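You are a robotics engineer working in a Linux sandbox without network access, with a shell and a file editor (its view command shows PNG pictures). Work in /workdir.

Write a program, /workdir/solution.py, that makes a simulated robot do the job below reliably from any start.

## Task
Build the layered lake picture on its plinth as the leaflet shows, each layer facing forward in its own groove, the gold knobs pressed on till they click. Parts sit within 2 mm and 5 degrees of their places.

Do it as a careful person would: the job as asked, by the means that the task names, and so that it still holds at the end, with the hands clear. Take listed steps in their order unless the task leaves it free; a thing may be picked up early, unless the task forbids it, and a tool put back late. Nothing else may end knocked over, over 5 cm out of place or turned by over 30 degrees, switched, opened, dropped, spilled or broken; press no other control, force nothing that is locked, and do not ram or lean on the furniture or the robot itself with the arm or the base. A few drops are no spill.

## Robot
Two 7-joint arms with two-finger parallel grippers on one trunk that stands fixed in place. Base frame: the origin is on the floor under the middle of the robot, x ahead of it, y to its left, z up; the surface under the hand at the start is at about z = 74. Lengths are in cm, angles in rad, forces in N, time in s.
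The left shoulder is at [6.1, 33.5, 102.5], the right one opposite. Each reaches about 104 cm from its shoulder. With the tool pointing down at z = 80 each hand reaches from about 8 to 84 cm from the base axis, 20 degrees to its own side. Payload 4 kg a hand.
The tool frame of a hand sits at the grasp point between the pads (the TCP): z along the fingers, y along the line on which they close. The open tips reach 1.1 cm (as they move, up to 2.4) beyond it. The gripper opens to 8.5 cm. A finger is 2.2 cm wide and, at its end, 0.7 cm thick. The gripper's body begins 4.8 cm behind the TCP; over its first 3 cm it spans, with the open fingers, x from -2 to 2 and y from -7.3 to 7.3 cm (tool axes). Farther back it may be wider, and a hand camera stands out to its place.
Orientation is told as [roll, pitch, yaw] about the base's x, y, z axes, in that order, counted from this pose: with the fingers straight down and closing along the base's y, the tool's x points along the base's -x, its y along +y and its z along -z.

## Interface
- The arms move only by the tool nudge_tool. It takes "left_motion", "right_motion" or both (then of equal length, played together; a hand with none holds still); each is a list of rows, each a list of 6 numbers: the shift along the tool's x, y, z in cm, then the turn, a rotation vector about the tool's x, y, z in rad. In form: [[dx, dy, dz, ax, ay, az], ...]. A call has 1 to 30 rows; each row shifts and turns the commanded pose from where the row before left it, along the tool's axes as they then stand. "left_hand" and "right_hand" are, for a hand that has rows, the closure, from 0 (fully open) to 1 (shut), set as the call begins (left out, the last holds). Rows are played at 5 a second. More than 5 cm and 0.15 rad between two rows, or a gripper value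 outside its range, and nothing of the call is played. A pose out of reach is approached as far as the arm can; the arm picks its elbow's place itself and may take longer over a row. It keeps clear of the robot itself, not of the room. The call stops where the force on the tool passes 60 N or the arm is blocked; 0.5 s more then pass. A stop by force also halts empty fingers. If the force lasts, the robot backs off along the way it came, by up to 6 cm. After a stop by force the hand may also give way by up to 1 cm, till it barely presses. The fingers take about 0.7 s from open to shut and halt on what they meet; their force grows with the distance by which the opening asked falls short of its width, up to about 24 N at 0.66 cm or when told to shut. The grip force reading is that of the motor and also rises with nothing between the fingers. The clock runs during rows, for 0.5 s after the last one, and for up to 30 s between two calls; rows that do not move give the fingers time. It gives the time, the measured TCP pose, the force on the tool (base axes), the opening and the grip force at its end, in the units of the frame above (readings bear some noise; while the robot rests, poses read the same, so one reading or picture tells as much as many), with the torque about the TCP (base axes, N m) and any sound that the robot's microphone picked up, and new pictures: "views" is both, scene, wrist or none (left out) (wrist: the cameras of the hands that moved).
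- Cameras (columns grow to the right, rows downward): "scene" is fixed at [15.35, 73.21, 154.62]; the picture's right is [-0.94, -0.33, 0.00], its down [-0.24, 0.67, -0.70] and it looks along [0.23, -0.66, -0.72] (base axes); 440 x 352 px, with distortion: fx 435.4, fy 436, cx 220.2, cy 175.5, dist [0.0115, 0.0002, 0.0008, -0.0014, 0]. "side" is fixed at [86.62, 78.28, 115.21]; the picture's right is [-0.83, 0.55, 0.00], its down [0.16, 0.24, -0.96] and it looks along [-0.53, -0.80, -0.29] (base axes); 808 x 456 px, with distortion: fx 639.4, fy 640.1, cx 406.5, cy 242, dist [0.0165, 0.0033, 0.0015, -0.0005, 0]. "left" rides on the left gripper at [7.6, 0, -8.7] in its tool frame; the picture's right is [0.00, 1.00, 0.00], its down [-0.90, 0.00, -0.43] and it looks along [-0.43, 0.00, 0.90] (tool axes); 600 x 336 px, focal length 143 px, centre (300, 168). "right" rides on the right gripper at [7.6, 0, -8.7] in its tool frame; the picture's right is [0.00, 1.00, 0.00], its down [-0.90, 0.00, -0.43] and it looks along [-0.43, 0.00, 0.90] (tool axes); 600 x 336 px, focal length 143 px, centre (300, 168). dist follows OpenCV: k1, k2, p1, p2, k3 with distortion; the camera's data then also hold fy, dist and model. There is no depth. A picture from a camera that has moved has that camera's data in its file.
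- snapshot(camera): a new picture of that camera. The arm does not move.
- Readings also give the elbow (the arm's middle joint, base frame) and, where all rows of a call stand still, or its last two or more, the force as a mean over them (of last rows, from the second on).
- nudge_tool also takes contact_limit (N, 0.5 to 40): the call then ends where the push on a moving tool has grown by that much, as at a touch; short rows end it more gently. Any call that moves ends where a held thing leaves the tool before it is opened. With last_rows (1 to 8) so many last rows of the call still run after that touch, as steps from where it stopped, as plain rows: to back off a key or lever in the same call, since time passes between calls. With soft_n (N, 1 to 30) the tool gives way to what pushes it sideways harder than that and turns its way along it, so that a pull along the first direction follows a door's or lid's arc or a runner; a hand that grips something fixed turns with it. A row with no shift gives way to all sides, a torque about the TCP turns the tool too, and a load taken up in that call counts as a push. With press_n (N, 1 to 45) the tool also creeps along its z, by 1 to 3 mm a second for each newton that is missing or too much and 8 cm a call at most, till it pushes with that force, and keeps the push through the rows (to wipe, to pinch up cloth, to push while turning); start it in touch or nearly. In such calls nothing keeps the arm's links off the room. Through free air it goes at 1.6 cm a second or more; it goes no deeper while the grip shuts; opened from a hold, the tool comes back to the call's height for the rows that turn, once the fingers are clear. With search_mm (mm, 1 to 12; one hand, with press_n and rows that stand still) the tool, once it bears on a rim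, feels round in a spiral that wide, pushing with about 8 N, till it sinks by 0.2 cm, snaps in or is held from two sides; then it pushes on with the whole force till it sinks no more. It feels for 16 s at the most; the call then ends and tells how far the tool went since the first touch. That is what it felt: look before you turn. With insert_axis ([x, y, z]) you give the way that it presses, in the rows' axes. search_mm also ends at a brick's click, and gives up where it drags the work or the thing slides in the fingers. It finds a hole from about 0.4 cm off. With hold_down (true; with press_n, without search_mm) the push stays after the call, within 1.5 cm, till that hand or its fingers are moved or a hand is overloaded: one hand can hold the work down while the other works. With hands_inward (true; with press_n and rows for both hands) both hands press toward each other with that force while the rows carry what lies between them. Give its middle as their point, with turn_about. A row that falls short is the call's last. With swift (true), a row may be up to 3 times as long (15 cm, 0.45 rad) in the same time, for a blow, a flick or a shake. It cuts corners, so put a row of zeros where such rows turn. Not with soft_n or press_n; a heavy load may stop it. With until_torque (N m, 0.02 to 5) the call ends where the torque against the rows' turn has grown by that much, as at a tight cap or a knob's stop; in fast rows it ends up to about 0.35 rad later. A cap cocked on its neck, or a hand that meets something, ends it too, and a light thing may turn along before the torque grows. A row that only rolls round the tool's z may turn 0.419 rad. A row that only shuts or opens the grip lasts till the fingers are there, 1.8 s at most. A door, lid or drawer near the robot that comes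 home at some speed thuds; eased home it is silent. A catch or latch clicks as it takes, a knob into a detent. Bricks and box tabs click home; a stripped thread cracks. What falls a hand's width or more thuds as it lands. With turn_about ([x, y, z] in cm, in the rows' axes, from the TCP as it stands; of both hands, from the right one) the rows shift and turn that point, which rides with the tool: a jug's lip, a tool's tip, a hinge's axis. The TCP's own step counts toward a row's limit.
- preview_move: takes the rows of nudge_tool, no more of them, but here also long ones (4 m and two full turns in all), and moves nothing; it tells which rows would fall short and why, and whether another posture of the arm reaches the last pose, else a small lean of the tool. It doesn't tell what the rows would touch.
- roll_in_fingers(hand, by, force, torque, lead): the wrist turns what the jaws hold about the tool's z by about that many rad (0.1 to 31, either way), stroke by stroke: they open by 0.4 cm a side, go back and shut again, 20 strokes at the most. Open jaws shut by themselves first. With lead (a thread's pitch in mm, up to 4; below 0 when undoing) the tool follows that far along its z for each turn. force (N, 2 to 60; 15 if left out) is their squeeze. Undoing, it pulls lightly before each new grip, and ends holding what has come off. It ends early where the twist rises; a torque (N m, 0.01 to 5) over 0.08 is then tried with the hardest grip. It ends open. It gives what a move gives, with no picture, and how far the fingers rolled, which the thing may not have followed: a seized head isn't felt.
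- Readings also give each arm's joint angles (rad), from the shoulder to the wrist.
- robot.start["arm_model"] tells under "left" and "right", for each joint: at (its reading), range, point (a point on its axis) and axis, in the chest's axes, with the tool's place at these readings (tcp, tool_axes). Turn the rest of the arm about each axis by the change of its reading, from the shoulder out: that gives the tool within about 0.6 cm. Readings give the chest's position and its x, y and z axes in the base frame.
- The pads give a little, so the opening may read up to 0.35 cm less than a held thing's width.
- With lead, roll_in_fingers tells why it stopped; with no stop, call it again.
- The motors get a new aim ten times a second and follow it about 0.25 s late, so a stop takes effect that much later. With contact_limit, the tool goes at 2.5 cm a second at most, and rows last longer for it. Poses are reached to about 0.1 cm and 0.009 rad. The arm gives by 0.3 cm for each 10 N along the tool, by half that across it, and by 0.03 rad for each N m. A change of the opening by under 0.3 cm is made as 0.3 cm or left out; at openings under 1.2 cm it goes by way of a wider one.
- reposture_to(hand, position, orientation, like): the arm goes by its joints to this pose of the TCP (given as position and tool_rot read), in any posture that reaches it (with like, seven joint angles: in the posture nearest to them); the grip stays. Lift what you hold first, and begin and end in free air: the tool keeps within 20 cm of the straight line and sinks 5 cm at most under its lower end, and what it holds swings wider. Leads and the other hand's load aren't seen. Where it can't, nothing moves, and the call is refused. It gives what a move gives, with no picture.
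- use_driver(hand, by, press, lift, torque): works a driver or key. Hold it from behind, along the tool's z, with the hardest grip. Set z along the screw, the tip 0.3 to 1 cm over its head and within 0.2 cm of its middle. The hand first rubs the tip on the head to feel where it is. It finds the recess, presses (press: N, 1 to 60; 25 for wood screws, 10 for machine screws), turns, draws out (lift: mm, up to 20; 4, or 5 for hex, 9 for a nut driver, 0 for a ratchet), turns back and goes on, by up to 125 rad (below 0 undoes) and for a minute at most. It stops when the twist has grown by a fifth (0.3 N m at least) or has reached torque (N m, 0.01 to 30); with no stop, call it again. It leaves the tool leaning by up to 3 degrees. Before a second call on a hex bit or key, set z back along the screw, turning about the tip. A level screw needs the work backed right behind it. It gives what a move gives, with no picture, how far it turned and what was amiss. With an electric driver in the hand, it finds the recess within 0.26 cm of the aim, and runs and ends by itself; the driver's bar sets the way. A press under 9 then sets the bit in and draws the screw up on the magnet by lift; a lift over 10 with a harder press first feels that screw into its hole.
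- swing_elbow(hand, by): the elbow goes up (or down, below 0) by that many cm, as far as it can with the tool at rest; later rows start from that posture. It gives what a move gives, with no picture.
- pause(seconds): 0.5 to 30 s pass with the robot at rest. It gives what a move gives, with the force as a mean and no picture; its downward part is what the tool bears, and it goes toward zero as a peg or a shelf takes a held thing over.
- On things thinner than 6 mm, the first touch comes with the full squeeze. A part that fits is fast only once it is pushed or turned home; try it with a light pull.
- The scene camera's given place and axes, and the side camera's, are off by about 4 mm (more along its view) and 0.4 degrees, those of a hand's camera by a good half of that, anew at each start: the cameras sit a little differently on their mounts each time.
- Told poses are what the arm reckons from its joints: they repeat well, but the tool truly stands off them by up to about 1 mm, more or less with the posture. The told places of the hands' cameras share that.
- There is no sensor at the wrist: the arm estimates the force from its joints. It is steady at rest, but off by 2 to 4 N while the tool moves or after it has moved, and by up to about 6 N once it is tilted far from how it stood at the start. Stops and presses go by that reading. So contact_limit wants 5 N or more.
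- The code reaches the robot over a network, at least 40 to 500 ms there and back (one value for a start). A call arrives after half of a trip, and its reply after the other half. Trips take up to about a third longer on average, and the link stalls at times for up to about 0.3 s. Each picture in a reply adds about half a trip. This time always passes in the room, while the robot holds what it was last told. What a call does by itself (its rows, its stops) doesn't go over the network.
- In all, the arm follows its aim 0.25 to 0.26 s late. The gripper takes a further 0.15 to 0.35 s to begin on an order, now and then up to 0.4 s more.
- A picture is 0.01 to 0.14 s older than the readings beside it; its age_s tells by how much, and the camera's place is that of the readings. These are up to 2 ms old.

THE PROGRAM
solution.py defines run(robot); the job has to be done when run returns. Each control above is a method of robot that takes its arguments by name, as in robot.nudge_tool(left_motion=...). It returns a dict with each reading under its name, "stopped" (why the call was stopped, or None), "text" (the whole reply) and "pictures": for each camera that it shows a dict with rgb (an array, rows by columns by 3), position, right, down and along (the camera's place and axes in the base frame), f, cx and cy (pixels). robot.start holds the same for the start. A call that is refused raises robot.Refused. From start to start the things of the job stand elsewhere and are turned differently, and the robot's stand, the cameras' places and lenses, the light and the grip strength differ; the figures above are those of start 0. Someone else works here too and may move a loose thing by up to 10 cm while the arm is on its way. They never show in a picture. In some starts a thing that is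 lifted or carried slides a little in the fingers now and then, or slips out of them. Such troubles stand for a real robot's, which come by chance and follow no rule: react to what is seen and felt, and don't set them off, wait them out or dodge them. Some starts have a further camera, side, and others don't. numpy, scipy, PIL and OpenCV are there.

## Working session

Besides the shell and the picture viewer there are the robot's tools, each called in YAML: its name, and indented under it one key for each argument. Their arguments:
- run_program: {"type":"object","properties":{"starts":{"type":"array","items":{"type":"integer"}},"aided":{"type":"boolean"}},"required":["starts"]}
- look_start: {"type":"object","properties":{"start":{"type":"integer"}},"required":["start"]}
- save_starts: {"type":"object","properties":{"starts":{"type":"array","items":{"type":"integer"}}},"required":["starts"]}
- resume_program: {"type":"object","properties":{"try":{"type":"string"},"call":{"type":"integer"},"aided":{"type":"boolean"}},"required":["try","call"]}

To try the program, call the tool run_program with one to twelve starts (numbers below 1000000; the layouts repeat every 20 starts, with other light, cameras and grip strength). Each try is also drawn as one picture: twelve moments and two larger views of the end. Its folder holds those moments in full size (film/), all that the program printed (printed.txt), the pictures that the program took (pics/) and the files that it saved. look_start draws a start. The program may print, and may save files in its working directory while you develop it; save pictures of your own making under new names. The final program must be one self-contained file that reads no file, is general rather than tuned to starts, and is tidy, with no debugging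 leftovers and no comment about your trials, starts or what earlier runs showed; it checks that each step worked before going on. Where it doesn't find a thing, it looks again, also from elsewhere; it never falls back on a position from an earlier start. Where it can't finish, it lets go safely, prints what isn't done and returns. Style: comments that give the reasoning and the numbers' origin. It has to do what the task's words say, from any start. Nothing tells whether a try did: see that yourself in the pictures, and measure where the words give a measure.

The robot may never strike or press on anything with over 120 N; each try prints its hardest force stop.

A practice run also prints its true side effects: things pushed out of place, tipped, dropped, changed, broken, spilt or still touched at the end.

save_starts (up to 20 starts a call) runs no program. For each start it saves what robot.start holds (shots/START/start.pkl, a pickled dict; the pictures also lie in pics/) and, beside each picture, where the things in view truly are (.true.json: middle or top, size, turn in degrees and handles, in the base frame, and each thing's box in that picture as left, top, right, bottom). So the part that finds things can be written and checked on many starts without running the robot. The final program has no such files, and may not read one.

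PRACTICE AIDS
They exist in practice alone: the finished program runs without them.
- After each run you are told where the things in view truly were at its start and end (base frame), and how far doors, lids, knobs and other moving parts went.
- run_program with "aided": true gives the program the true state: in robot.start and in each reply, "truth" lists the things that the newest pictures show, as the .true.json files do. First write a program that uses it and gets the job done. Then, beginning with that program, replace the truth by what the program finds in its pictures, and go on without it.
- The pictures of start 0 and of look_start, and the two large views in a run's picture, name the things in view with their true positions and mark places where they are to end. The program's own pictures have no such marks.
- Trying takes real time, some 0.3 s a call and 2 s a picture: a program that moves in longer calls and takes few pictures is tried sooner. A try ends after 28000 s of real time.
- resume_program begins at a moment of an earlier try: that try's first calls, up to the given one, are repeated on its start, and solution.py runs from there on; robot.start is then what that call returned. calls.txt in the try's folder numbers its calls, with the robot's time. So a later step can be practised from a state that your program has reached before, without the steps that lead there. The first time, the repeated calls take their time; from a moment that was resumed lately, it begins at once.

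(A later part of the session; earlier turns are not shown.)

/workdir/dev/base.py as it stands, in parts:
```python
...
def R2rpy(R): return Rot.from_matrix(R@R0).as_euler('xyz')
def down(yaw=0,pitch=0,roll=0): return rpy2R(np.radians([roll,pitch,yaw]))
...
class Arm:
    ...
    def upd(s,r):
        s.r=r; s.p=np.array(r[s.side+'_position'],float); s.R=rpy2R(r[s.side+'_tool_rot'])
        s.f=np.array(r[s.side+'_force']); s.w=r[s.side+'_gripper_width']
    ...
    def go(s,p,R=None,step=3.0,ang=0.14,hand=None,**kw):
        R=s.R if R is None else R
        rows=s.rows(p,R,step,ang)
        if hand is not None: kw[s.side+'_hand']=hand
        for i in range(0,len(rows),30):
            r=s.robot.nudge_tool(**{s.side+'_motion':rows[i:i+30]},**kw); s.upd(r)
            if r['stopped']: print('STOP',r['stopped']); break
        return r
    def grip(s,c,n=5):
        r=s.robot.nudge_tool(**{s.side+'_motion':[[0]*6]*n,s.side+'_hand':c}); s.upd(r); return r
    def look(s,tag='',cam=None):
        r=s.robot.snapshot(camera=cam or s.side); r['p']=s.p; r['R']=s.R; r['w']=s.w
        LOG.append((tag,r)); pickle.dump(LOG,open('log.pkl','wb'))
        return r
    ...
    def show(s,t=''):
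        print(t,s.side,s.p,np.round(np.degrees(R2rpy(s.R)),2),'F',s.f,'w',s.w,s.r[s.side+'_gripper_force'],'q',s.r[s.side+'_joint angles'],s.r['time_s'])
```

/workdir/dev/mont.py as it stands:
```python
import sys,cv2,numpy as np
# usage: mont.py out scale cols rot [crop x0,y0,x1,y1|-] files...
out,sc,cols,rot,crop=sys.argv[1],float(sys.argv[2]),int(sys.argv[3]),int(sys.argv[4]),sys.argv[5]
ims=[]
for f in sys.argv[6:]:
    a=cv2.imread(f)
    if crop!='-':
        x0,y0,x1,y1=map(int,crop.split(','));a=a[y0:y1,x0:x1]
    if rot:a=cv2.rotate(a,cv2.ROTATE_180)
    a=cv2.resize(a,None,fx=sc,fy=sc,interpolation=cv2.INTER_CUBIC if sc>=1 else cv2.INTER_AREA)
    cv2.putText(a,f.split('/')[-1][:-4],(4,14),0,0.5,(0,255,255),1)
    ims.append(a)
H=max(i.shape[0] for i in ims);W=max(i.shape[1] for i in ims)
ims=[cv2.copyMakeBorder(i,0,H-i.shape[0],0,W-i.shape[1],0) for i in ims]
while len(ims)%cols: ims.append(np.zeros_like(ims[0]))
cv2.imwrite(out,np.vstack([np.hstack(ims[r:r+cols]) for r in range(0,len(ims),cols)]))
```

```bash
cd /workdir; cat > dev/e2.py <<'EOF'
def run(robot):
    np.set_printoptions(suppress=True,precision=3,linewidth=200)
    a=Arm(robot,'right'); l=Arm(robot,'left')
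    a.go([25,-45,108])
    S=np.array([86.62,78.28,115.21]); d=np.array([-0.5304,-0.7976,-0.2873])
    cy=np.degrees(np.arctan2(-d[1],-d[0]))   # yaw at which -x tool faces the camera
    def present(tag,dist,dz,yaws,tilts=()):
        P=S+d*dist+[0,0,dz]
        l.go([55,35,110])
        for y in yaws:
            l.go(P,down(cy+y)); l.show(tag); l.look(tag,'side')
        for t in tilts:
            l.go(P,down(cy+yaws[-1],t)); l.show(tag); l.look(tag,'side')
        l.go([55,35,110],down(0))
    present('grip',48,-11,(-90,0))
    for c in (0.2,0.4,0.6,0.7,0.8,0.9):
        l.grip(c); l.show('c%.1f'%c)
    l.grip(0.6)
    # side
    l.go([46.5,-16.3,100],down(0)); l.go([46.5,-16.3,91]); l.look('presid'); l.go([46.5,-16.3,85.9],step=1); l.show()
    l.grip(1.0); l.show('side'); l.look('side0')
    l.go([46.5,-16.3,89],step=0.5); l.show(); l.go([46.5,-16.3,105]); l.look('side1')
    present('side',24,3,(-90,0),(-35,))
    l.go([46.5,-16.3,105]); l.go([46.5,-16.3,89]); l.go([46.5,-16.3,88.5],step=0.5); l.look('side2'); l.go([46.5,-16.3,85.9],step=0.5,contact_limit=6); l.show('back'); l.grip(0.6)
    l.go([46.5,-16.3,100]); 
    # knob
    l.go([32.4,-25.3,100],down(0)); l.go([32.4,-25.3,82]); l.look('preknob'); l.go([32.4,-25.3,77.6],step=1); l.grip(1.0); l.show('knob'); l.look('knob0')
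    l.go([32.4,-25.3,105]); l.look('knob1')
    present('knob',15,2,(0,),(-60,))
    l.go([32.4,-25.3,105]); l.go([32.4,-25.3,79]);l.go([32.4,-25.3,77.6],step=0.5,contact_limit=6); l.grip(0.6)
    l.go([32.4,-25.3,85])
    # rose
    l.go([27.6,-26.4,82]); l.look('prerose'); l.go([27.6,-26.4,78.5],step=1); l.grip(1.0); l.show('rose'); l.look('rose0')
    l.go([27.6,-26.4,105]); l.look('rose1')
    present('rose',15,2,(0,),(-60,))
    l.go([27.6,-26.4,105]); l.go([27.6,-26.4,80]);l.go([27.6,-26.4,78.5],step=0.5,contact_limit=6); l.grip(0.6)
    l.go([27.6,-26.4,100])
    # small steps
    l.go([35,5,90])
    for st in (0,0,0.03,0.03,0.03,-0.03,-0.03,-0.03,0.1,0.1,-0.1,-0.1):
        r=robot.nudge_tool(left_motion=[[st,0,0,0,0,0]]); l.upd(r); l.show(st)
    # layer
    l.go([42,27.4,100],down(-2+90),hand=0.75); l.go([42,27.4,89]); l.look('prelayer'); l.go([42,27.4,85.7],step=1); l.grip(1.0); l.show('layer'); l.look('layer0')
    l.go([42,27.4,89],step=0.5); l.go([42,27.4,105]); l.look('layer1')
    present('layer',26,6,(90,0,-90))
EOF
cat dev/base.py dev/e2.py > solution.py
```

```text
(no output)
```

run_program:
  starts: [0]
  aided: true

```text
start 0: the program ran to its end; ended at 167 s after 114 calls; force stops 0; side effects: sb sky is still touched; picture: runs/004_start0/film.png
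truly, at the start (base frame, cm): picture plinth middle [31.8, 3.7, 75.2], turned 86.0 degrees; grooved frame side middle [46.5, -16.3, 81.5], turned -90.0 degrees; grooved frame side middle [46.5, -23.3, 81.5], turned -90.0 degrees; window mount middle [30.7, 27.7, 79.6], turned -92.0 degrees; reeds layer middle [38.2, 27.5, 79.6], turned -92.0 degrees; boat layer middle [45.8, 27.3, 79.6], turned -92.0 degrees; lake layer middle [26.9, 27.8, 79.6], turned -92.0 degrees; pines layer middle [49.6, 27.2, 79.6], turned -92.0 degrees; mountain layer middle [34.5, 27.6, 79.6], turned -92.0 degrees; sky layer middle [42.0, 27.4, 79.6], turned -92.0 degrees; open top plate middle [39.0, -31.3, 75.9], turned 0.0 degrees; pegged paper rose middle [27.6, -26.4, 76.1], turned -43.0 degrees; pegged paper rose middle [32.4, -9.2, 75.3], turned 166.0 degrees; gold knob middle [38.6, -25.0, 75.8], turned -116.0 degrees; gold knob middle [32.4, -25.3, 75.8], turned 178.0 degrees; picture layer board middle [38.2, 27.5, 75.0], turned -92.0 degrees
truly, at the end (base frame, cm): picture plinth middle [31.8, 3.7, 75.2], turned 86.0 degrees; grooved frame side middle [46.5, -16.3, 81.5], turned -90.0 degrees; grooved frame side middle [46.5, -23.3, 81.5], turned -90.0 degrees; window mount middle [30.6, 28.6, 79.6], turned -97.0 degrees; reeds layer middle [37.8, 27.7, 79.6], turned -97.0 degrees; boat layer middle [45.7, 26.7, 79.6], turned -98.0 degrees; lake layer middle [26.9, 29.0, 79.6], turned -97.0 degrees; pines layer middle [49.5, 26.2, 79.6], turned -98.0 degrees; mountain layer middle [34.4, 28.1, 79.6], turned -97.0 degrees; sky layer middle [54.5, 35.1, 103.4], turned 180.0 degrees; open top plate middle [39.0, -31.3, 75.9], turned 0.0 degrees; pegged paper rose middle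 [27.6, -26.4, 76.1], turned -43.0 degrees; pegged paper rose middle [32.4, -9.2, 75.3], turned 166.0 degrees; gold knob middle [38.6, -25.0, 75.8], turned -116.0 degrees; gold knob middle [32.4, -25.3, 75.8], turned 178.0 degrees; cardboard base middle [39.7, -44.3, 74.5], turned 96.0 degrees
 2.053, -3.06] 115.6
rose left [ 74.98  61.41 112.43] [  4.53 -44.    44.12] F [-1.  -0.9  0.9] w 0.0 19.3 q [0.234, 1.23, 2.14, 1.009, -1.553, 1.454, -3.061] 118.3
0 left [35.11  4.95 90.02] [-0.92 -1.2  -2.12] F [ 0.  -1.5 -1.2] w 3.4 0.0 q [1.625, 1.157, 1.836, 1.925, -1.114, 1.644, -2.73] 136.5
0 left [35.11  4.95 90.02] [-0.92 -1.2  -2.12] F [ 0.  -1.5 -1.3] w 3.4 0.0 q [1.625, 1.157, 1.836, 1.925, -1.114, 1.644, -2.73] 137.4
0.03 left [35.11  4.95 90.02] [-0.92 -1.2  -2.12] F [ 0.  -1.5 -1.3] w 3.4 0.0 q [1.625, 1.157, 1.836, 1.925, -1.114, 1.644, -2.73] 138.2
0.03 left [35.11  4.95 90.02] [-0.92 -1.2  -2.12] F [ 0.  -1.6 -1.2] w 3.4 0.1 q [1.625, 1.157, 1.836, 1.925, -1.114, 1.644, -2.73] 139.1
0.03 left [35.    4.93 90.02] [-0.92 -1.2  -2.12] F [ 0.3 -1.3 -1.4] w 3.4 0.0 q [1.628, 1.157, 1.838, 1.927, -1.114, 1.644, -2.731] 139.9
-0.03 left [35.01  4.92 90.02] [-0.92 -1.2  -2.12] F [ 0.2 -1.3 -1.4] w 3.4 0.1 q [1.628, 1.157, 1.838, 1.927, -1.114, 1.644, -2.731] 140.8
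-0.03 left [35.11  4.97 90.  ] [-0.92 -1.09 -2.12] F [-0.4 -1.1 -1.3] w 3.4 0.0 q [1.625, 1.157, 1.836, 1.925, -1.114, 1.644, -2.73] 141.6
-0.03 left [35.1   4.97 90.  ] [-0.92 -1.2  -2.12] F [-0.4 -1.1 -1.3] w 3.4 0.1 q [1.625, 1.157, 1.836, 1.925, -1.114, 1.644, -2.73] 142.4
0.1 left [35.02  4.9  90.04] [-0.92 -1.2  -2.12] F [-0.4 -0.9 -1.3] w 3.4 0.1 q [1.628, 1.157, 1.838, 1.927, -1.112, 1.644, -2.731] 143.3
0.1 left [34.89  4.98 90.06] [-0.92 -1.2  -2.12] F [-0.2 -0.7 -1.6] w 3.4 0.0 q [1.632, 1.155, 1.84, 1.932, -1.112, 1.644, -2.73] 144.1
-0.1 left [34.99  5.   90.02] [-0.92 -1.09 -2.12] F [-0.4 -0.7 -1.5] w 3.4 0.2 q [1.628, 1.155, 1.838, 1.929, -1.112, 1.644, -2.728] 145.0
-0.1 left [35.11  4.95 90.02] [-0.92 -1.09 -2.12] F [-0.7 -0.7 -1.5] w 3.4 0.0 q [1.625, 1.155, 1.836, 1.925, -1.112, 1.644, -2.73] 145.8
layer left [41.95 27.44 85.66] [-0.86 -0.29 51.11] F [-1.3  0.8 -0.3] w 1.95 18.2 q [1.005, 1.333, 1.925, 2.1, -1.199, 1.744, -2.866] 153.2
STOP stopped in row 5 (left hand): the held thing left the tool; the commanded pose is now the measured one
layer left [ 49.89  32.39 107.85] [-1.26 -0.4  50.42] F [ 0.4 -0.6 -0.3] w 0.28 18.6 q [0.752, 1.0, 2.058, 1.436, -1.023, 2.047, -3.06] 159.4
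layer left [ 50.98  33.94 108.12] [-1.38 -0.92 50.42] F [ 0.4 -0.7 -1.4] w 0.28 19.0 q [0.707, 0.991, 2.033, 1.398, -1.035, 2.039, -3.061] 160.5
layer left [ 65.18  49.25 111.68] [-0.52 -0.57 -3.72] F [-0.3 -0.2 -1.4] w 0.28 18.5 q [-0.206, 0.902, 0.628, 0.222, -0.562, 2.049, -2.731] 164.3
```

```bash
cd /workdir; cat runs/004*/printed.txt | cut -c1-130; ls runs/004*/pics/*.png | xargs -n1 basename | tr '\n' ' '
```

```text
grip left [61.15 40.04 90.39] [ -0.29  -0.23 -33.58] F [-0.9 -0.1  0.6] w 8.53 0.0 q [0.122, 0.728, 0.475, 1.319, -0.344, 1.175, -
grip left [61.02 39.98 90.34] [ 0.11 -0.11 50.19] F [-0.7 -1.3  0. ] w 8.53 0.1 q [0.428, 1.443, 2.037, 1.344, -1.543, 2.051, -3.0
c0.2 left [ 54.89  35.13 110.  ] [-0.11 -0.29 -0.17] F [-0.6 -0.7  0.2] w 6.85 0.1 q [0.621, 0.759, 1.571, 1.173, -0.806, 1.854, -
c0.4 left [ 54.89  35.13 110.  ] [-0.11 -0.29 -0.17] F [-0.7 -0.6  0.2] w 5.12 0.0 q [0.621, 0.759, 1.571, 1.173, -0.806, 1.854, -
c0.6 left [ 54.89  35.13 110.  ] [-0.11 -0.29 -0.17] F [-0.6 -0.8  0.2] w 3.45 0.2 q [0.621, 0.759, 1.571, 1.173, -0.806, 1.854, -
c0.7 left [ 54.89  35.13 110.  ] [-0.11 -0.29 -0.17] F [-0.7 -0.8  0.1] w 2.52 0.1 q [0.621, 0.759, 1.571, 1.173, -0.806, 1.854, -
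c0.8 left [ 54.89  35.13 110.  ] [-0.11 -0.29 -0.17] F [-0.7 -0.7  0.1] w 1.73 0.1 q [0.621, 0.759, 1.571, 1.173, -0.806, 1.854, -
c0.9 left [ 54.89  35.13 110.  ] [-0.11 -0.29 -0.17] F [-0.7 -0.8  0.1] w 0.85 0.1 q [0.621, 0.759, 1.571, 1.173, -0.806, 1.854, -
 left [ 48.78  -1.45 101.58] [-0.17 -0.23 -0.52] F [-0.5 -1.2 -0.6] w 3.45 0.0 q [1.222, 1.168, 1.943, 1.15, -1.321, 2.053, -3.067
side left [ 48.79  -1.44 101.58] [-0.17 -0.11 -0.52] F [-0.5 -1.2 -0.5] w 0.0 19.3 q [1.222, 1.168, 1.943, 1.15, -1.319, 2.053, -3
 left [ 48.48  -2.65 100.2 ] [-0.52 -0.8  -0.97] F [-0.4 -0.5 -0.8] w 0.0 19.6 q [1.243, 1.208, 1.97, 1.178, -1.367, 2.049, -3.067
side left [ 65.9   48.9  110.81] [ -0.11  -0.4  -19.88] F [-0.3 -0.5 -0.7] w 0.0 19.3 q [-0.206, 0.927, 0.597, 0.192, -0.539, 2.04
side left [ 65.98  49.02 110.8 ] [ -0.11  -0.4  -19.08] F [-0.7 -0.5 -1.7] w 0.0 19.7 q [-0.23, 0.941, 0.457, 0.148, -0.424, 2.061
side left [ 72.25  57.05 111.25] [  4.01 -28.82  39.59] F [ 0. -1.  0.] w 0.0 19.3 q [0.171, 1.124, 2.044, 0.827, -1.496, 1.702, -
back left [ 48.07  -3.27 100.07] [-0.92 -1.32 -1.6 ] F [-1.  -0.4  0.4] w 0.0 19.5 q [1.26, 1.215, 1.981, 1.192, -1.379, 2.046, -3
knob left [46.05 -5.51 97.98] [-1.38 -1.49 -3.09] F [-0.7  0.8  0.7] w 0.0 19.5 q [1.319, 1.271, 2.012, 1.25, -1.428, 2.049, -3.06
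knob left [ 65.11  48.52 111.14] [-0.92 -0.86 22.52] F [-0.5 -0.5 -1. ] w 0.0 19.4 q [-0.058, 0.923, 1.319, 0.389, -1.1, 2.059, -3
knob left [ 74.99  61.36 112.58] [  4.58 -43.83  43.83] F [ 0.  -1.1  1.6] w 0.0 19.0 q [0.239, 1.211, 2.105, 1.0, -1.518, 1.436, 
rose left [37.97 -7.32 97.49] [-1.72 -1.2  -2.98] F [-0.6  0.3 -0.5] w 0.0 19.8 q [1.52, 1.281, 2.049, 1.428, -1.354, 2.051, -3.06
rose left [ 65.09  48.53 111.26] [-1.2  -0.92 22.52] F [-1.6 -0.6 -1.3] w 0.0 19.9 q [-0.068, 0.913, 1.253, 0.386, -1.049, 2.053, 
rose left [ 74.98  61.41 112.43] [  4.53 -44.    44.12] F [-1.  -0.9  0.9] w 0.0 19.3 q [0.234, 1.23, 2.14, 1.009, -1.553, 1.454, 
0 left [35.11  4.95 90.02] [-0.92 -1.2  -2.12] F [ 0.  -1.5 -1.2] w 3.4 0.0 q [1.625, 1.157, 1.836, 1.925, -1.114, 1.644, -2.73] 1
0 left [35.11  4.95 90.02] [-0.92 -1.2  -2.12] F [ 0.  -1.5 -1.3] w 3.4 0.0 q [1.625, 1.157, 1.836, 1.925, -1.114, 1.644, -2.73] 1
0.03 left [35.11  4.95 90.02] [-0.92 -1.2  -2.12] F [ 0.  -1.5 -1.3] w 3.4 0.0 q [1.625, 1.157, 1.836, 1.925, -1.114, 1.644, -2.73
0.03 left [35.11  4.95 90.02] [-0.92 -1.2  -2.12] F [ 0.  -1.6 -1.2] w 3.4 0.1 q [1.625, 1.157, 1.836, 1.925, -1.114, 1.644, -2.73
0.03 left [35.    4.93 90.02] [-0.92 -1.2  -2.12] F [ 0.3 -1.3 -1.4] w 3.4 0.0 q [1.628, 1.157, 1.838, 1.927, -1.114, 1.644, -2.73
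-0.03 left [35.01  4.92 90.02] [-0.92 -1.2  -2.12] F [ 0.2 -1.3 -1.4] w 3.4 0.1 q [1.628, 1.157, 1.838, 1.927, -1.114, 1.644, -2.7
-0.03 left [35.11  4.97 90.  ] [-0.92 -1.09 -2.12] F [-0.4 -1.1 -1.3] w 3.4 0.0 q [1.625, 1.157, 1.836, 1.925, -1.114, 1.644, -2.7
-0.03 left [35.1   4.97 90.  ] [-0.92 -1.2  -2.12] F [-0.4 -1.1 -1.3] w 3.4 0.1 q [1.625, 1.157, 1.836, 1.925, -1.114, 1.644, -2.7
0.1 left [35.02  4.9  90.04] [-0.92 -1.2  -2.12] F [-0.4 -0.9 -1.3] w 3.4 0.1 q [1.628, 1.157, 1.838, 1.927, -1.112, 1.644, -2.731
0.1 left [34.89  4.98 90.06] [-0.92 -1.2  -2.12] F [-0.2 -0.7 -1.6] w 3.4 0.0 q [1.632, 1.155, 1.84, 1.932, -1.112, 1.644, -2.73] 
-0.1 left [34.99  5.   90.02] [-0.92 -1.09 -2.12] F [-0.4 -0.7 -1.5] w 3.4 0.2 q [1.628, 1.155, 1.838, 1.929, -1.112, 1.644, -2.72
-0.1 left [35.11  4.95 90.02] [-0.92 -1.09 -2.12] F [-0.7 -0.7 -1.5] w 3.4 0.0 q [1.625, 1.155, 1.836, 1.925, -1.112, 1.644, -2.73
layer left [41.95 27.44 85.66] [-0.86 -0.29 51.11] F [-1.3  0.8 -0.3] w 1.95 18.2 q [1.005, 1.333, 1.925, 2.1, -1.199, 1.744, -2.8
STOP stopped in row 5 (left hand): the held thing left the tool; the commanded pose is now the measured one
layer left [ 49.89  32.39 107.85] [-1.26 -0.4  50.42] F [ 0.4 -0.6 -0.3] w 0.28 18.6 q [0.752, 1.0, 2.058, 1.436, -1.023, 2.047, -
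layer left [ 50.98  33.94 108.12] [-1.38 -0.92 50.42] F [ 0.4 -0.7 -1.4] w 0.28 19.0 q [0.707, 0.991, 2.033, 1.398, -1.035, 2.039,
layer left [ 65.18  49.25 111.68] [-0.52 -0.57 -3.72] F [-0.3 -0.2 -1.4] w 0.28 18.5 q [-0.206, 0.902, 0.628, 0.222, -0.562, 2.049
000_left.png 000_right.png 000_scene.png 000_side.png 005_side.png 008_side.png 022_left.png 025_left.png 030_left.png 034_side.png 036_side.png 039_side.png 046_left.png 055_left.png 060_left.png 062_left.png 066_side.png 068_side.png 081_left.png 086_left.png 088_left.png 092_side.png 094_side.png 122_left.png 125_left.png 128_left.png 132_side.png 134_side.png 136_side.png 
```

```bash
cd /workdir; P=runs/004_start0/pics; python3 dev/mont.py v/a.png 1.8 2 0 180,0,630,456 $P/005_side.png $P/008_side.png; cat > dev/kin.py <<'EOF'
class Chain:
    def __init__(s,start,side):
        m=start['arm_model'][side]
        A=np.array(start['chest axes']).T; o=np.array(start['chest position'])
        s.q0=np.array(m['at']); s.lim=np.array(m['range'])
        s.pt=np.array(m['point'])@A.T+o; s.ax=np.array(m['axis'])@A.T
        s.ax/=np.linalg.norm(s.ax,axis=1)[:,None]
        s.tcp=A@np.array(m['tcp'])+o; s.R=Rot.from_matrix(A@np.array(m['tool_axes']).T).as_matrix()
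    def fk(s,q):
        R=np.eye(3); t=np.zeros(3); P=[];A=[]
        for i in range(7):
            P.append(R@s.pt[i]+t); A.append(R@s.ax[i])
            Ri=cv2.Rodrigues(s.ax[i]*(q[i]-s.q0[i]))[0]
            t=t+R@(s.pt[i]-Ri@s.pt[i]); R=R@Ri
        return R@s.tcp+t,R@s.R,np.array(P),np.array(A)
    def ik(s,p,R,q,iters=60):
        q=np.array(q,float)
        for _ in range(iters):
            pc,Rc,P,A=s.fk(q)
            e=np.r_[(p-pc)/30,Rot.from_matrix(R@Rc.T).as_rotvec()]
            if np.linalg.norm(e)<2e-4 and abs(q[2])<1e-3: return q
            J=np.vstack([np.cross(A,pc-P).T/30,A.T]); J=np.vstack([J,np.eye(7)[2]])
            d=np.linalg.solve(J.T@J+1e-4*np.eye(7),J.T@np.r_[e,-q[2]])
            q+=d*min(1,0.4/np.abs(d).max())
        return None
EOF
cat > dev/t2.py <<'EOF'
exec(open('dev/base.py').read()); exec(open('dev/kin.py').read())
np.set_printoptions(suppress=True,precision=2,linewidth=200)
s=pickle.load(open('shots/0/start.pkl','rb'))
for side in ('left','right'):
    c=Chain(s,side); print(c.fk(np.zeros(7))[2], c.fk(np.zeros(7))[3])
    for p in ([35,0,90],[55,0,90],[25,25,86],[65,30,86],[45,-25,78],[30,-45,78],[60,-10,78]):
        for R in (down(0),down(-90),down(0,25),down(0,-45),down(0,0,45),down(0,0,-45)):
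            q=c.ik(np.array(p),R,np.r_[c.q0[0],0.5,0,1.4,0,1.3,c.q0[6]]); print(q,end=' ')
        print(side,p)
EOF
python3 dev/t2.py
```

```text
[[  5.99  32.99  89.65]
 [  5.99  33.52 102.49]
 [  5.99  34.16 123.53]
 [  5.99  33.52 144.57]
 [  6.    32.89 165.4 ]
 [  6.    32.87 176.  ]
 [  5.99  32.85 192.74]] [[ 0.  0. -1.]
 [ 0.  1.  0.]
 [ 0.  0.  1.]
 [-0.  1. -0.]
 [-0.  0.  1.]
 [-0.  1. -0.]
 [-0.  0.  1.]]
[ 0.85  0.47  0.    1.76 -0.    0.92 -3.99] [ 0.85  0.47  0.    1.76 -0.    0.92 -2.42] [ 0.66  0.69 -0.    1.44 -0.27  1.37 -3.7 ] [ 1.35  0.48 -0.    2.19  1.3   0.8  -5.61] [ 1.08  0.96 -0.    1.11  0.35  1.79 -4.28] [ 0.36  0.44 -0.    2.27 -1.47  0.73 -2.19] left [35, 0, 90]
[ 0.59  0.79 -0.    1.15 -0.    1.2  -3.73] [ 0.59  0.79  0.    1.15 -0.    1.2  -2.16] [ 0.49  1.18  0.    0.41 -0.21  1.94 -3.67] [ 0.88  0.61 -0.    1.9   1.46  0.58 -5.29] None [ 0.22  0.72  0.    1.63 -1.05  0.92 -2.63] left [55, 0, 90]
[ 0.39  0.12  0.    2.5   0.    0.52 -3.53] [ 0.39  0.12  0.    2.5   0.    0.52 -1.96] [ 0.24  0.41 -0.    2.19 -0.12  0.97 -3.29] None [ 1.    0.6   0.    2.16  0.44  1.12 -4.49] [-0.64  0.51  0.    2.54 -0.87  0.84 -1.67] left [25, 25, 86]
[ 0.05  0.83  0.    1.21 -0.    1.11 -3.19] [ 0.05  0.83 -0.    1.21 -0.    1.11 -1.62] [ 0.04  1.32  0.    0.22 -0.02  2.04 -3.19] [ 0.08  0.62  0.    2.1  -0.15 -0.37 -3.06] [ 0.4   1.06  0.    1.03  0.72  1.46 -3.77] [-0.31  1.01 -0.    1.14 -0.76  1.37 -2.52] left [65, 30, 86]
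[ 0.98  1.22  0.    0.61 -0.    1.31 -4.12] [ 0.98  1.22  0.    0.61 -0.    1.31 -2.55] None [ 1.28  1.1  -0.    1.22  1.06  0.89 -5.16] None [ 0.74  0.99  0.    1.54 -1.55  0.55 -2.51] left [45, -25, 78]
None None None None None [ 1.16  1.11 -0.    1.2  -1.27  0.3  -3.15] left [30, -45, 78]
[ 0.67  1.19  0.    0.69 -0.    1.27 -3.81] [ 0.67  1.19  0.    0.69 -0.    1.27 -2.24] None [ 0.93  1.    0.    1.52  1.45  0.61 -5.32] None [ 0.37  1.06  0.    1.34 -1.16  0.8  -2.64] left [60, -10, 78]
[[  5.99 -33.01  89.65]
 [  5.99 -33.55 102.49]
 [  5.99 -34.19 123.52]
 [  5.99 -33.55 144.56]
 [  5.99 -32.9  165.41]
 [  5.99 -32.9  176.  ]
 [  5.99 -32.88 192.74]] [[ 0.  0.  1.]
 [-0.  1.  0.]
 [-0.  0. -1.]
 [-0.  1.  0.]
 [-0. -0. -1.]
 [-0.  1. -0.]
 [ 0.  0. -1.]]
[0.85 0.47 0.   1.76 0.   0.92 2.29] [0.85 0.47 0.   1.76 0.   0.92 0.72] [ 0.66  0.69 -0.    1.44 -0.27  1.37  2.58] [1.35 0.48 0.   2.19 1.3  0.8  0.68] [ 0.36  0.44 -0.    2.27 -1.47  0.73  4.09] [1.08 0.96 0.   1.11 0.35 1.79 2.01] right [35, 0, 90]
[0.59 0.79 0.   1.15 0.   1.2  2.55] [0.59 0.79 0.   1.15 0.   1.2  0.98] [ 0.49  1.18 -0.    0.41 -0.21  1.94  2.62] [ 0.88  0.61 -0.    1.9   1.46  0.58  1.  ] [ 0.22  0.72 -0.    1.63 -1.05  0.92  3.65] None right [55, 0, 90]
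[1.25 0.87 0.   1.11 0.   1.16 1.89] [1.25 0.87 0.   1.11 0.   1.16 0.32] [ 1.06  1.04  0.    0.84 -0.38  1.49  2.15] [1.62 0.93 0.   1.32 0.89 1.14 1.02] [ 1.08  0.67 -0.    1.99 -2.15  0.41  4.12] None right [25, 25, 86]
None None None [ 1.04  1.44 -0.    0.14  0.71  1.2   1.96] [ 0.61  1.33  0.    0.39 -0.74  1.04  2.8 ] None right [65, 30, 86]
[0.2  0.63 0.   2.01 0.   0.5  2.94] [ 0.2   0.63 -0.    2.01  0.    0.5   1.37] [ 0.15  0.87 -0.    1.56 -0.07  1.15  3.03] [ 0.43  0.93 -0.    2.7   2.82  1.25 -0.21] [-0.34  0.86 -0.    1.97 -0.99  0.92  4.35] [ 0.65  0.94 -0.    1.7   0.66  1.15  2.01] right [45, -25, 78]
[-0.47  0.49  0.    2.43  0.    0.22  3.61] [-0.47  0.49  0.    2.43  0.    0.22  2.04] [-0.32  0.69  0.    2.05  0.18  0.83  3.31] [-1.4   1.32 -0.    2.96  3.93  1.38  1.15] [-0.96  0.86  0.    1.97 -0.49  1.05  4.51] [0.39 0.83 0.   2.47 1.35 0.74 1.35] right [30, -45, 78]
[0.4  0.92 0.   1.29 0.   0.93 2.74] [ 0.4   0.92 -0.    1.29  0.    0.93  1.17] [ 0.33  1.3   0.    0.53 -0.14  1.73  2.82] [ 0.62  0.85 -0.    2.04  2.32  0.59  0.27] [ 0.02  1.   -0.    1.51 -1.05  0.95  3.9 ] [0.69 1.35 0.   0.6  0.58 1.73 2.38] right [60, -10, 78]
```

View /workdir/v/a.png

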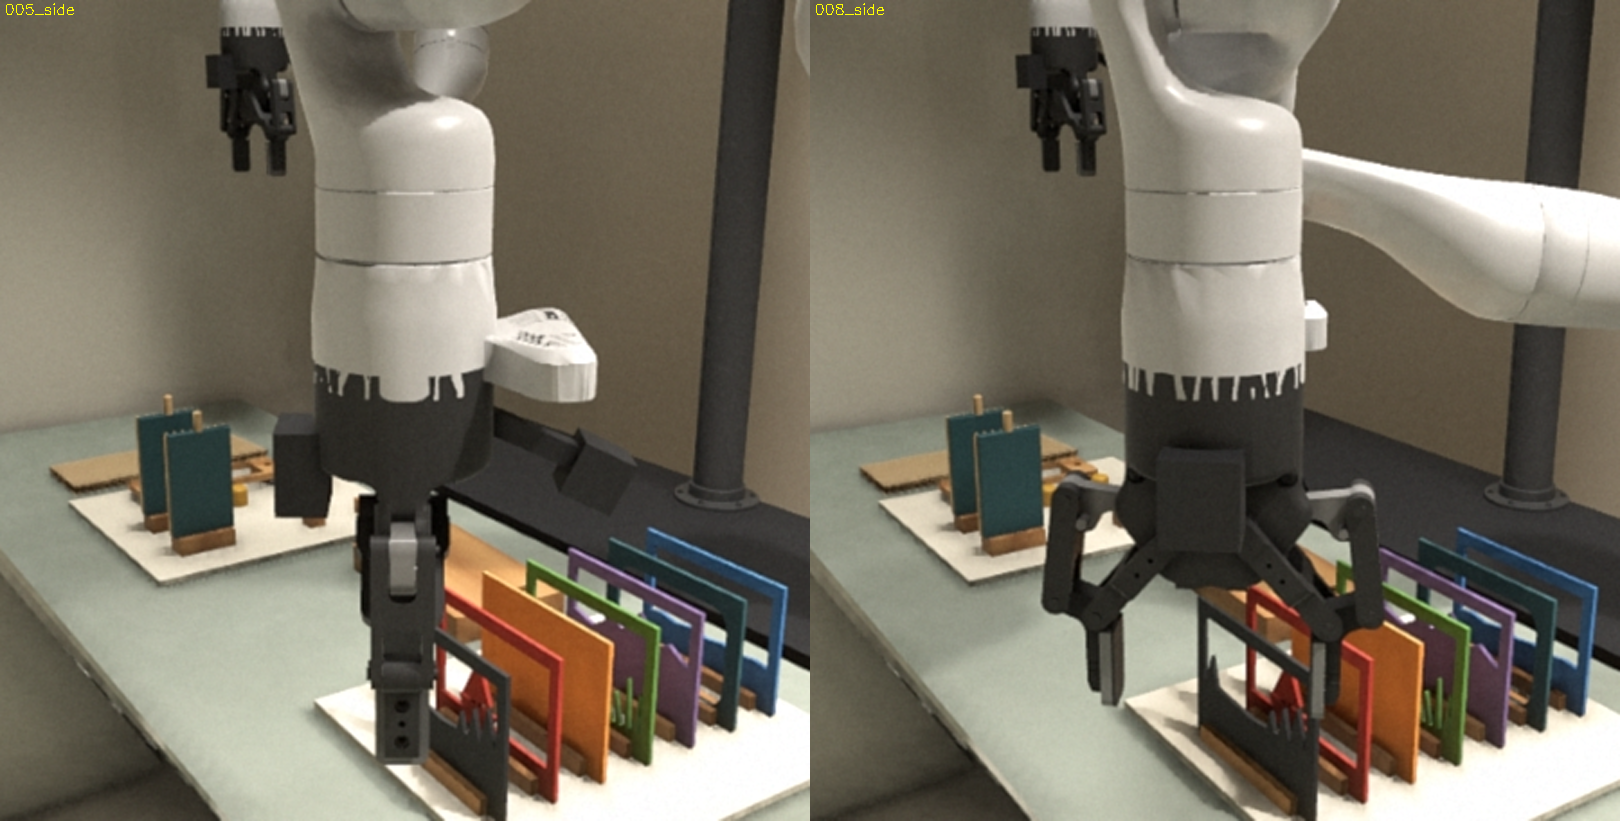

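```bash
cd /workdir; cat > dev/kin.py <<'EOF'
class Chain:
    def __init__(s,start,side):
        m=start['arm_model'][side]
        A=np.array(start['chest axes']).T; o=np.array(start['chest position'])
        s.q0=np.array(m['at']); s.lim=np.array(m['range']); s.side=side
        s.pt=np.array(m['point'])@A.T+o; s.ax=np.array(m['axis'])@A.T
        s.ax/=np.linalg.norm(s.ax,axis=1)[:,None]
        s.tcp=A@np.array(m['tcp'])+o; s.R=Rot.from_matrix(A@np.array(m['tool_axes']).T).as_matrix()
    def fk(s,q):
        R=np.eye(3); t=np.zeros(3); P=[];A=[]
        for i in range(7):
            P.append(R@s.pt[i]+t); A.append(R@s.ax[i])
            Ri=cv2.Rodrigues(s.ax[i]*(q[i]-s.q0[i]))[0]
            t=t+R@(s.pt[i]-Ri@s.pt[i]); R=R@Ri
        return R@s.tcp+t,R@s.R,np.array(P),np.array(A)
    def ik(s,p,R,q,iters=60):
        q=np.array(q,float); q3=q[2]
        for _ in range(iters):
            pc,Rc,P,A=s.fk(q)
            e=np.r_[(p-pc)/30,Rot.from_matrix(R@Rc.T).as_rotvec()]
            if np.linalg.norm(e)<2e-4: return q
            J=np.vstack([np.cross(A,pc-P).T/30,A.T]); J[:,2]=0
            d=np.linalg.solve(J.T@J+1e-4*np.eye(7),J.T@e)
            q+=d*min(1,0.4/np.abs(d).max())
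        return None
    def posture(s,p,R):
        best=None
        w=p-31*R[:,2]-s.pt[0]; az=np.arctan2(w[1],w[0])*s.ax[0][2]
        for q3 in (0,.3,-.3,.6,-.6):
            q=s.ik(np.array(p,float),R,[az,.6,q3,1.5,0,1.1,0])
            if q is None: continue
            q=(q+np.pi)%(2*np.pi)-np.pi
            m=np.minimum(q-s.lim[:,0],s.lim[:,1]-q)
            if m.min()<0.03: continue
            c=abs(q3)+5*np.maximum(0,0.3-m).sum()
            if best is None or c<best[0]: best=(c,q)
            if c<0.2: break
        return None if best is None else best[1]
def travel(s,p,R):
    if not hasattr(s,'chain'): s.chain=Chain(s.robot.start,s.side)
    q=s.chain.posture(np.array(p,float),R)
    if q is None: print('no posture',p); return False
    try:
        r=s.robot.reposture_to(hand=s.side,position=[float(x) for x in p],orientation=[float(x) for x in R2rpy(R)],like=[float(x) for x in q])
    except s.robot.Refused as e:
        print('refused',p,e); return False
    t0=s.r['time_s']; s.upd(r); print('travel %.1fs'%(r['time_s']-t0),np.round(s.p-p,2),np.round(np.degrees(Rot.from_matrix(s.R@R.T).as_rotvec()),2),np.round(q,2),np.round(np.array(r[s.side+'_joint angles'])-q,2),r['stopped'])
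    return True
Arm.travel=travel
EOF
cat > dev/e2.py <<'EOF'
def run(robot):
    np.set_printoptions(suppress=True,precision=3,linewidth=200)
    a=Arm(robot,'right'); l=Arm(robot,'left')
    a.travel([25,-55,105],down(-90))
    S=np.array([86.62,78.28,115.21]); d=np.array([-0.5304,-0.7976,-0.2873]); ri=np.array([-.8327,.5538,0]); dn=np.array([.1591,.2392,-.9578])
    def present(tag,dist,back,rolls,bottom=0):
        z=(-ri+dn)/2**.5; z/=np.linalg.norm(z)
        x=d-z*(d@z); x/=np.linalg.norm(x); R=np.c_[x,np.cross(z,x),z]
        for r in rolls:
            Rr=R@Rot.from_rotvec([0,0,np.radians(r)]).as_matrix()
            if l.travel(S+d*dist-z*back,Rr): l.look(tag,'side')
        if bottom:
            Rr=R@Rot.from_rotvec([0,-np.radians(bottom),0]).as_matrix()
            if l.travel(S+d*dist-Rr[:,2]*back,Rr): l.look(tag,'side')
    l.grip(0.6)
    # side
    l.travel([46.5,-16.3,95],down(0)); l.go([46.5,-16.3,91]); l.look('presid'); l.go([46.5,-16.3,86.3],step=1); l.show()
    l.grip(1.0); l.show('side'); l.look('side0')
    l.go([46.5,-16.3,89],step=0.5); l.show(); l.go([46.5,-16.3,100]); l.look('side1'); l.travel([46,10,108],down(0))
    present('side',22,4.5,(0,90,-90),60)
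    l.travel([46,10,108],down(0))
    l.travel([46.5,-16.3,100],down(0)); l.go([46.5,-16.3,89]); l.look('side2'); l.go([46.5,-16.3,86.3],step=0.5,contact_limit=6); l.show('back'); l.grip(0.6)
    l.go([46.5,-16.3,95]); 
    # knob
    l.travel([38.6,-25.0,95],down(0)); l.go([38.6,-25.0,82]); l.look('preknob'); l.go([38.6,-25.0,78],step=1); l.grip(1.0); l.show('knob'); l.look('knob0')
    l.go([38.6,-25.0,95]); l.look('knob1'); l.travel([46,10,108],down(0))
    present('knob',13,2,(0,),75)
    l.travel([46,10,108],down(0))
    l.travel([38.6,-25.0,95],down(0)); l.go([38.6,-25.0,79]);l.go([38.6,-25.0,78],step=0.5,contact_limit=6); l.grip(0.6)
    l.go([38.6,-25.0,95])
    # rose
    l.travel([32.4,-9.2,88],down(0)); l.go([32.4,-9.2,82]); l.look('prerose'); l.go([32.4,-9.2,77.7],step=1); l.grip(1.0); l.show('rose'); l.look('rose0')
    l.go([32.4,-9.2,95]); l.look('rose1'); l.travel([46,10,108],down(0))
    present('rose',13,2,(0,),75)
    l.travel([46,10,108],down(0))
    l.travel([32.4,-9.2,88],down(0)); l.go([32.4,-9.2,79]);l.go([32.4,-9.2,77.7],step=0.5,contact_limit=6); l.grip(0.6)
    l.go([32.4,-9.2,88])
    # small steps
    l.travel([35,3.7,84],down(0))
    for st in (0,0.03,0.03,0.03,0.03,-0.03,-0.03,-0.03,-0.03):
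        r=robot.nudge_tool(left_motion=[[st,0,0,0,0,0]]); l.upd(r); l.show(st); l.look('step')
    l.go([35,3.7,95])
    # layer
    l.travel([42,27.4,92],down(-2+90)); l.go([42,27.4,89],hand=0.75); l.look('prelayer'); l.go([42,27.4,85.7],step=1); l.grip(1.0); l.show('layer'); l.look('layer0')
    l.go([42,27.4,89],step=0.5); l.go([42,27.4,100]); l.look('layer1')
    present('layer',28,6,(90,-90,0))
EOF
cat dev/base.py dev/kin.py dev/e2.py > solution.py
```

```text
(no output)
```

run_program:
  starts: [0]
  aided: true

```text
start 0: the program ran to its end; ended at 172 s after 95 calls; force stops 0; side effects: sb sky is still touched; picture: runs/005_start0/film.png
truly, at the start (base frame, cm): picture plinth middle [31.8, 3.7, 75.2], turned 86.0 degrees; grooved frame side middle [46.5, -16.3, 81.5], turned -90.0 degrees; grooved frame side middle [46.5, -23.3, 81.5], turned -90.0 degrees; window mount middle [30.7, 27.7, 79.6], turned -92.0 degrees; reeds layer middle [38.2, 27.5, 79.6], turned -92.0 degrees; boat layer middle [45.8, 27.3, 79.6], turned -92.0 degrees; lake layer middle [26.9, 27.8, 79.6], turned -92.0 degrees; pines layer middle [49.6, 27.2, 79.6], turned -92.0 degrees; mountain layer middle [34.5, 27.6, 79.6], turned -92.0 degrees; sky layer middle [42.0, 27.4, 79.6], turned -92.0 degrees; open top plate middle [39.0, -31.3, 75.9], turned 0.0 degrees; pegged paper rose middle [27.6, -26.4, 76.1], turned -43.0 degrees; pegged paper rose middle [32.4, -9.2, 75.3], turned 166.0 degrees; gold knob middle [38.6, -25.0, 75.8], turned -116.0 degrees; gold knob middle [32.4, -25.3, 75.8], turned 178.0 degrees; picture layer board middle [38.2, 27.5, 75.0], turned -92.0 degrees
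truly, at the end (base frame, cm): picture plinth middle [31.8, 3.7, 75.2], turned 86.0 degrees; grooved frame side middle [46.5, -16.3, 81.5], turned -90.0 degrees; grooved frame side middle [46.5, -23.3, 81.5], turned -90.0 degrees; window mount middle [30.7, 27.7, 79.6], turned -92.0 degrees; reeds layer middle [38.2, 27.5, 79.6], turned -92.0 degrees; boat layer middle [45.8, 27.3, 79.6], turned -92.0 degrees; lake layer middle [26.9, 27.8, 79.6], turned -92.0 degrees; pines layer middle [49.6, 27.2, 79.6], turned -92.0 degrees; mountain layer middle [34.5, 27.6, 79.6], turned -92.0 degrees; sky layer middle [71.9, 55.9, 107.1], turned -124.0 degrees; open top plate middle [39.0, -31.3, 75.9], turned 0.0 degrees; pegged paper rose middle [27.6, -26.4, 76.1], turned -43.0 degrees; pegged paper rose middle [32.3, -9.3, 75.3], turned 165.0 degrees; gold knob middle [38.6, -25.0, 75.8], turned -116.0 degrees; gold knob middle [32.4, -25.3, 75.8], turned 178.0 degrees; cardboard base middle [39.7, -44.3, 74.5], turned 96.0 degrees
e
travel 4.1s [-0.03  0.03  0.04] [ 0.03 -0.12 -0.02] [-0.7   1.02  0.    0.24 -0.68  1.4   2.93] [-0.01 -0.   -0.07  0.01  0.07 -0.01 -0.  ] None
refused [ 78.337  66.486 111.271] it found no way there; nothing moved
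travel 4.5s [-0.02 -0.02  0.03] [-0.17  0.11  0.  ] [0.52 0.36 0.   1.3  0.   1.48 2.62] [-0.03  0.   -0.04 -0.    0.01 -0.   -0.01] None
travel 2.3s [-0.05 -0.04 -0.06] [ 0.11 -0.11  0.11] [ 1.01  0.61  0.    1.57 -0.    0.96  2.13] [-0.02  0.   -0.03 -0.    0.02 -0.   -0.03] None
travel 1.7s [-0.01  0.    0.04] [ 0.   -0.11  0.11] [ 0.79  0.52  0.    1.92 -0.    0.7   2.35] [ 0.01 -0.    0.01  0.   -0.   -0.    0.  ] None
0 left [35.01  3.69 84.02] [ 0.11 -0.11  0.23] F [-0.9 -1.2  0. ] w 3.4 0.1 q [0.796, 0.52, 0.01, 1.918, -0.005, 0.703, 2.354] 133.1
0.03 left [35.01  3.69 84.02] [ 0.11 -0.11  0.23] F [-0.8 -1.1 -0.1] w 3.4 0.1 q [0.796, 0.52, 0.01, 1.918, -0.005, 0.703, 2.354] 134.2
0.03 left [34.95  3.64 84.02] [ 0.11 -0.11  0.11] F [-1.  -1.1  0. ] w 3.4 0.1 q [0.798, 0.52, 0.01, 1.92, -0.003, 0.702, 2.353] 135.3
0.03 left [34.96  3.65 84.02] [ 0.11 -0.11  0.11] F [-0.9 -1.1  0. ] w 3.4 0.0 q [0.798, 0.52, 0.01, 1.92, -0.003, 0.702, 2.353] 136.3
0.03 left [34.95  3.65 84.02] [ 0.11 -0.11  0.11] F [-0.9 -1.2  0. ] w 3.4 0.2 q [0.798, 0.52, 0.01, 1.92, -0.003, 0.702, 2.353] 137.4
-0.03 left [34.95  3.65 84.02] [ 0.11 -0.11  0.11] F [-0.9 -1.2  0. ] w 3.4 0.0 q [0.798, 0.52, 0.01, 1.92, -0.003, 0.702, 2.353] 138.5
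-0.03 left [34.95  3.65 84.02] [ 0.11 -0.11  0.11] F [-0.9 -1.1  0.1] w 3.4 0.1 q [0.798, 0.52, 0.01, 1.92, -0.003, 0.702, 2.353] 139.8
-0.03 left [34.95  3.65 84.02] [ 0.11 -0.11  0.11] F [-0.9 -1.1  0.1] w 3.4 0.0 q [0.798, 0.52, 0.01, 1.92, -0.003, 0.702, 2.353] 140.9
-0.03 left [35.02  3.68 84.03] [ 0.11 -0.11  0.11] F [-1.  -1.2  0. ] w 3.4 0.2 q [0.796, 0.52, 0.009, 1.918, -0.003, 0.703, 2.354] 142.0
travel 3.5s [0.03 0.03 0.01] [-0.18 -0.28 -0.11] [0.15 0.29 0.   1.96 0.   0.89 1.46] [-0.01 -0.   -0.01  0.   -0.   -0.01  0.  ] None
layer left [41.99 27.41 85.7 ] [ 0.    0.11 87.89] F [-0.8  0.9 -0.6] w 0.28 19.8 q [0.136, 0.408, -0.016, 2.056, 0.007, 0.677, 1.452] 152.5
travel 9.9s [ 0.01  0.03 -0.03] [0.09 0.08 0.03] [-0.67  0.5   0.    1.31 -0.82  0.98 -1.41] [ 0.03 -0.    0.04  0.   -0.02  0.01  0.01] None
refused [ 67.561  57.282 111.229] it found no way there; nothing moved
travel 5.4s [ 0.05 -0.04  0.01] [ 0.22 -0.25 -0.25] [-0.31  0.53  0.6   1.33 -1.14  1.18 -2.83] [ 0.01  0.    0.01  0.   -0.01  0.    0.01] None
```

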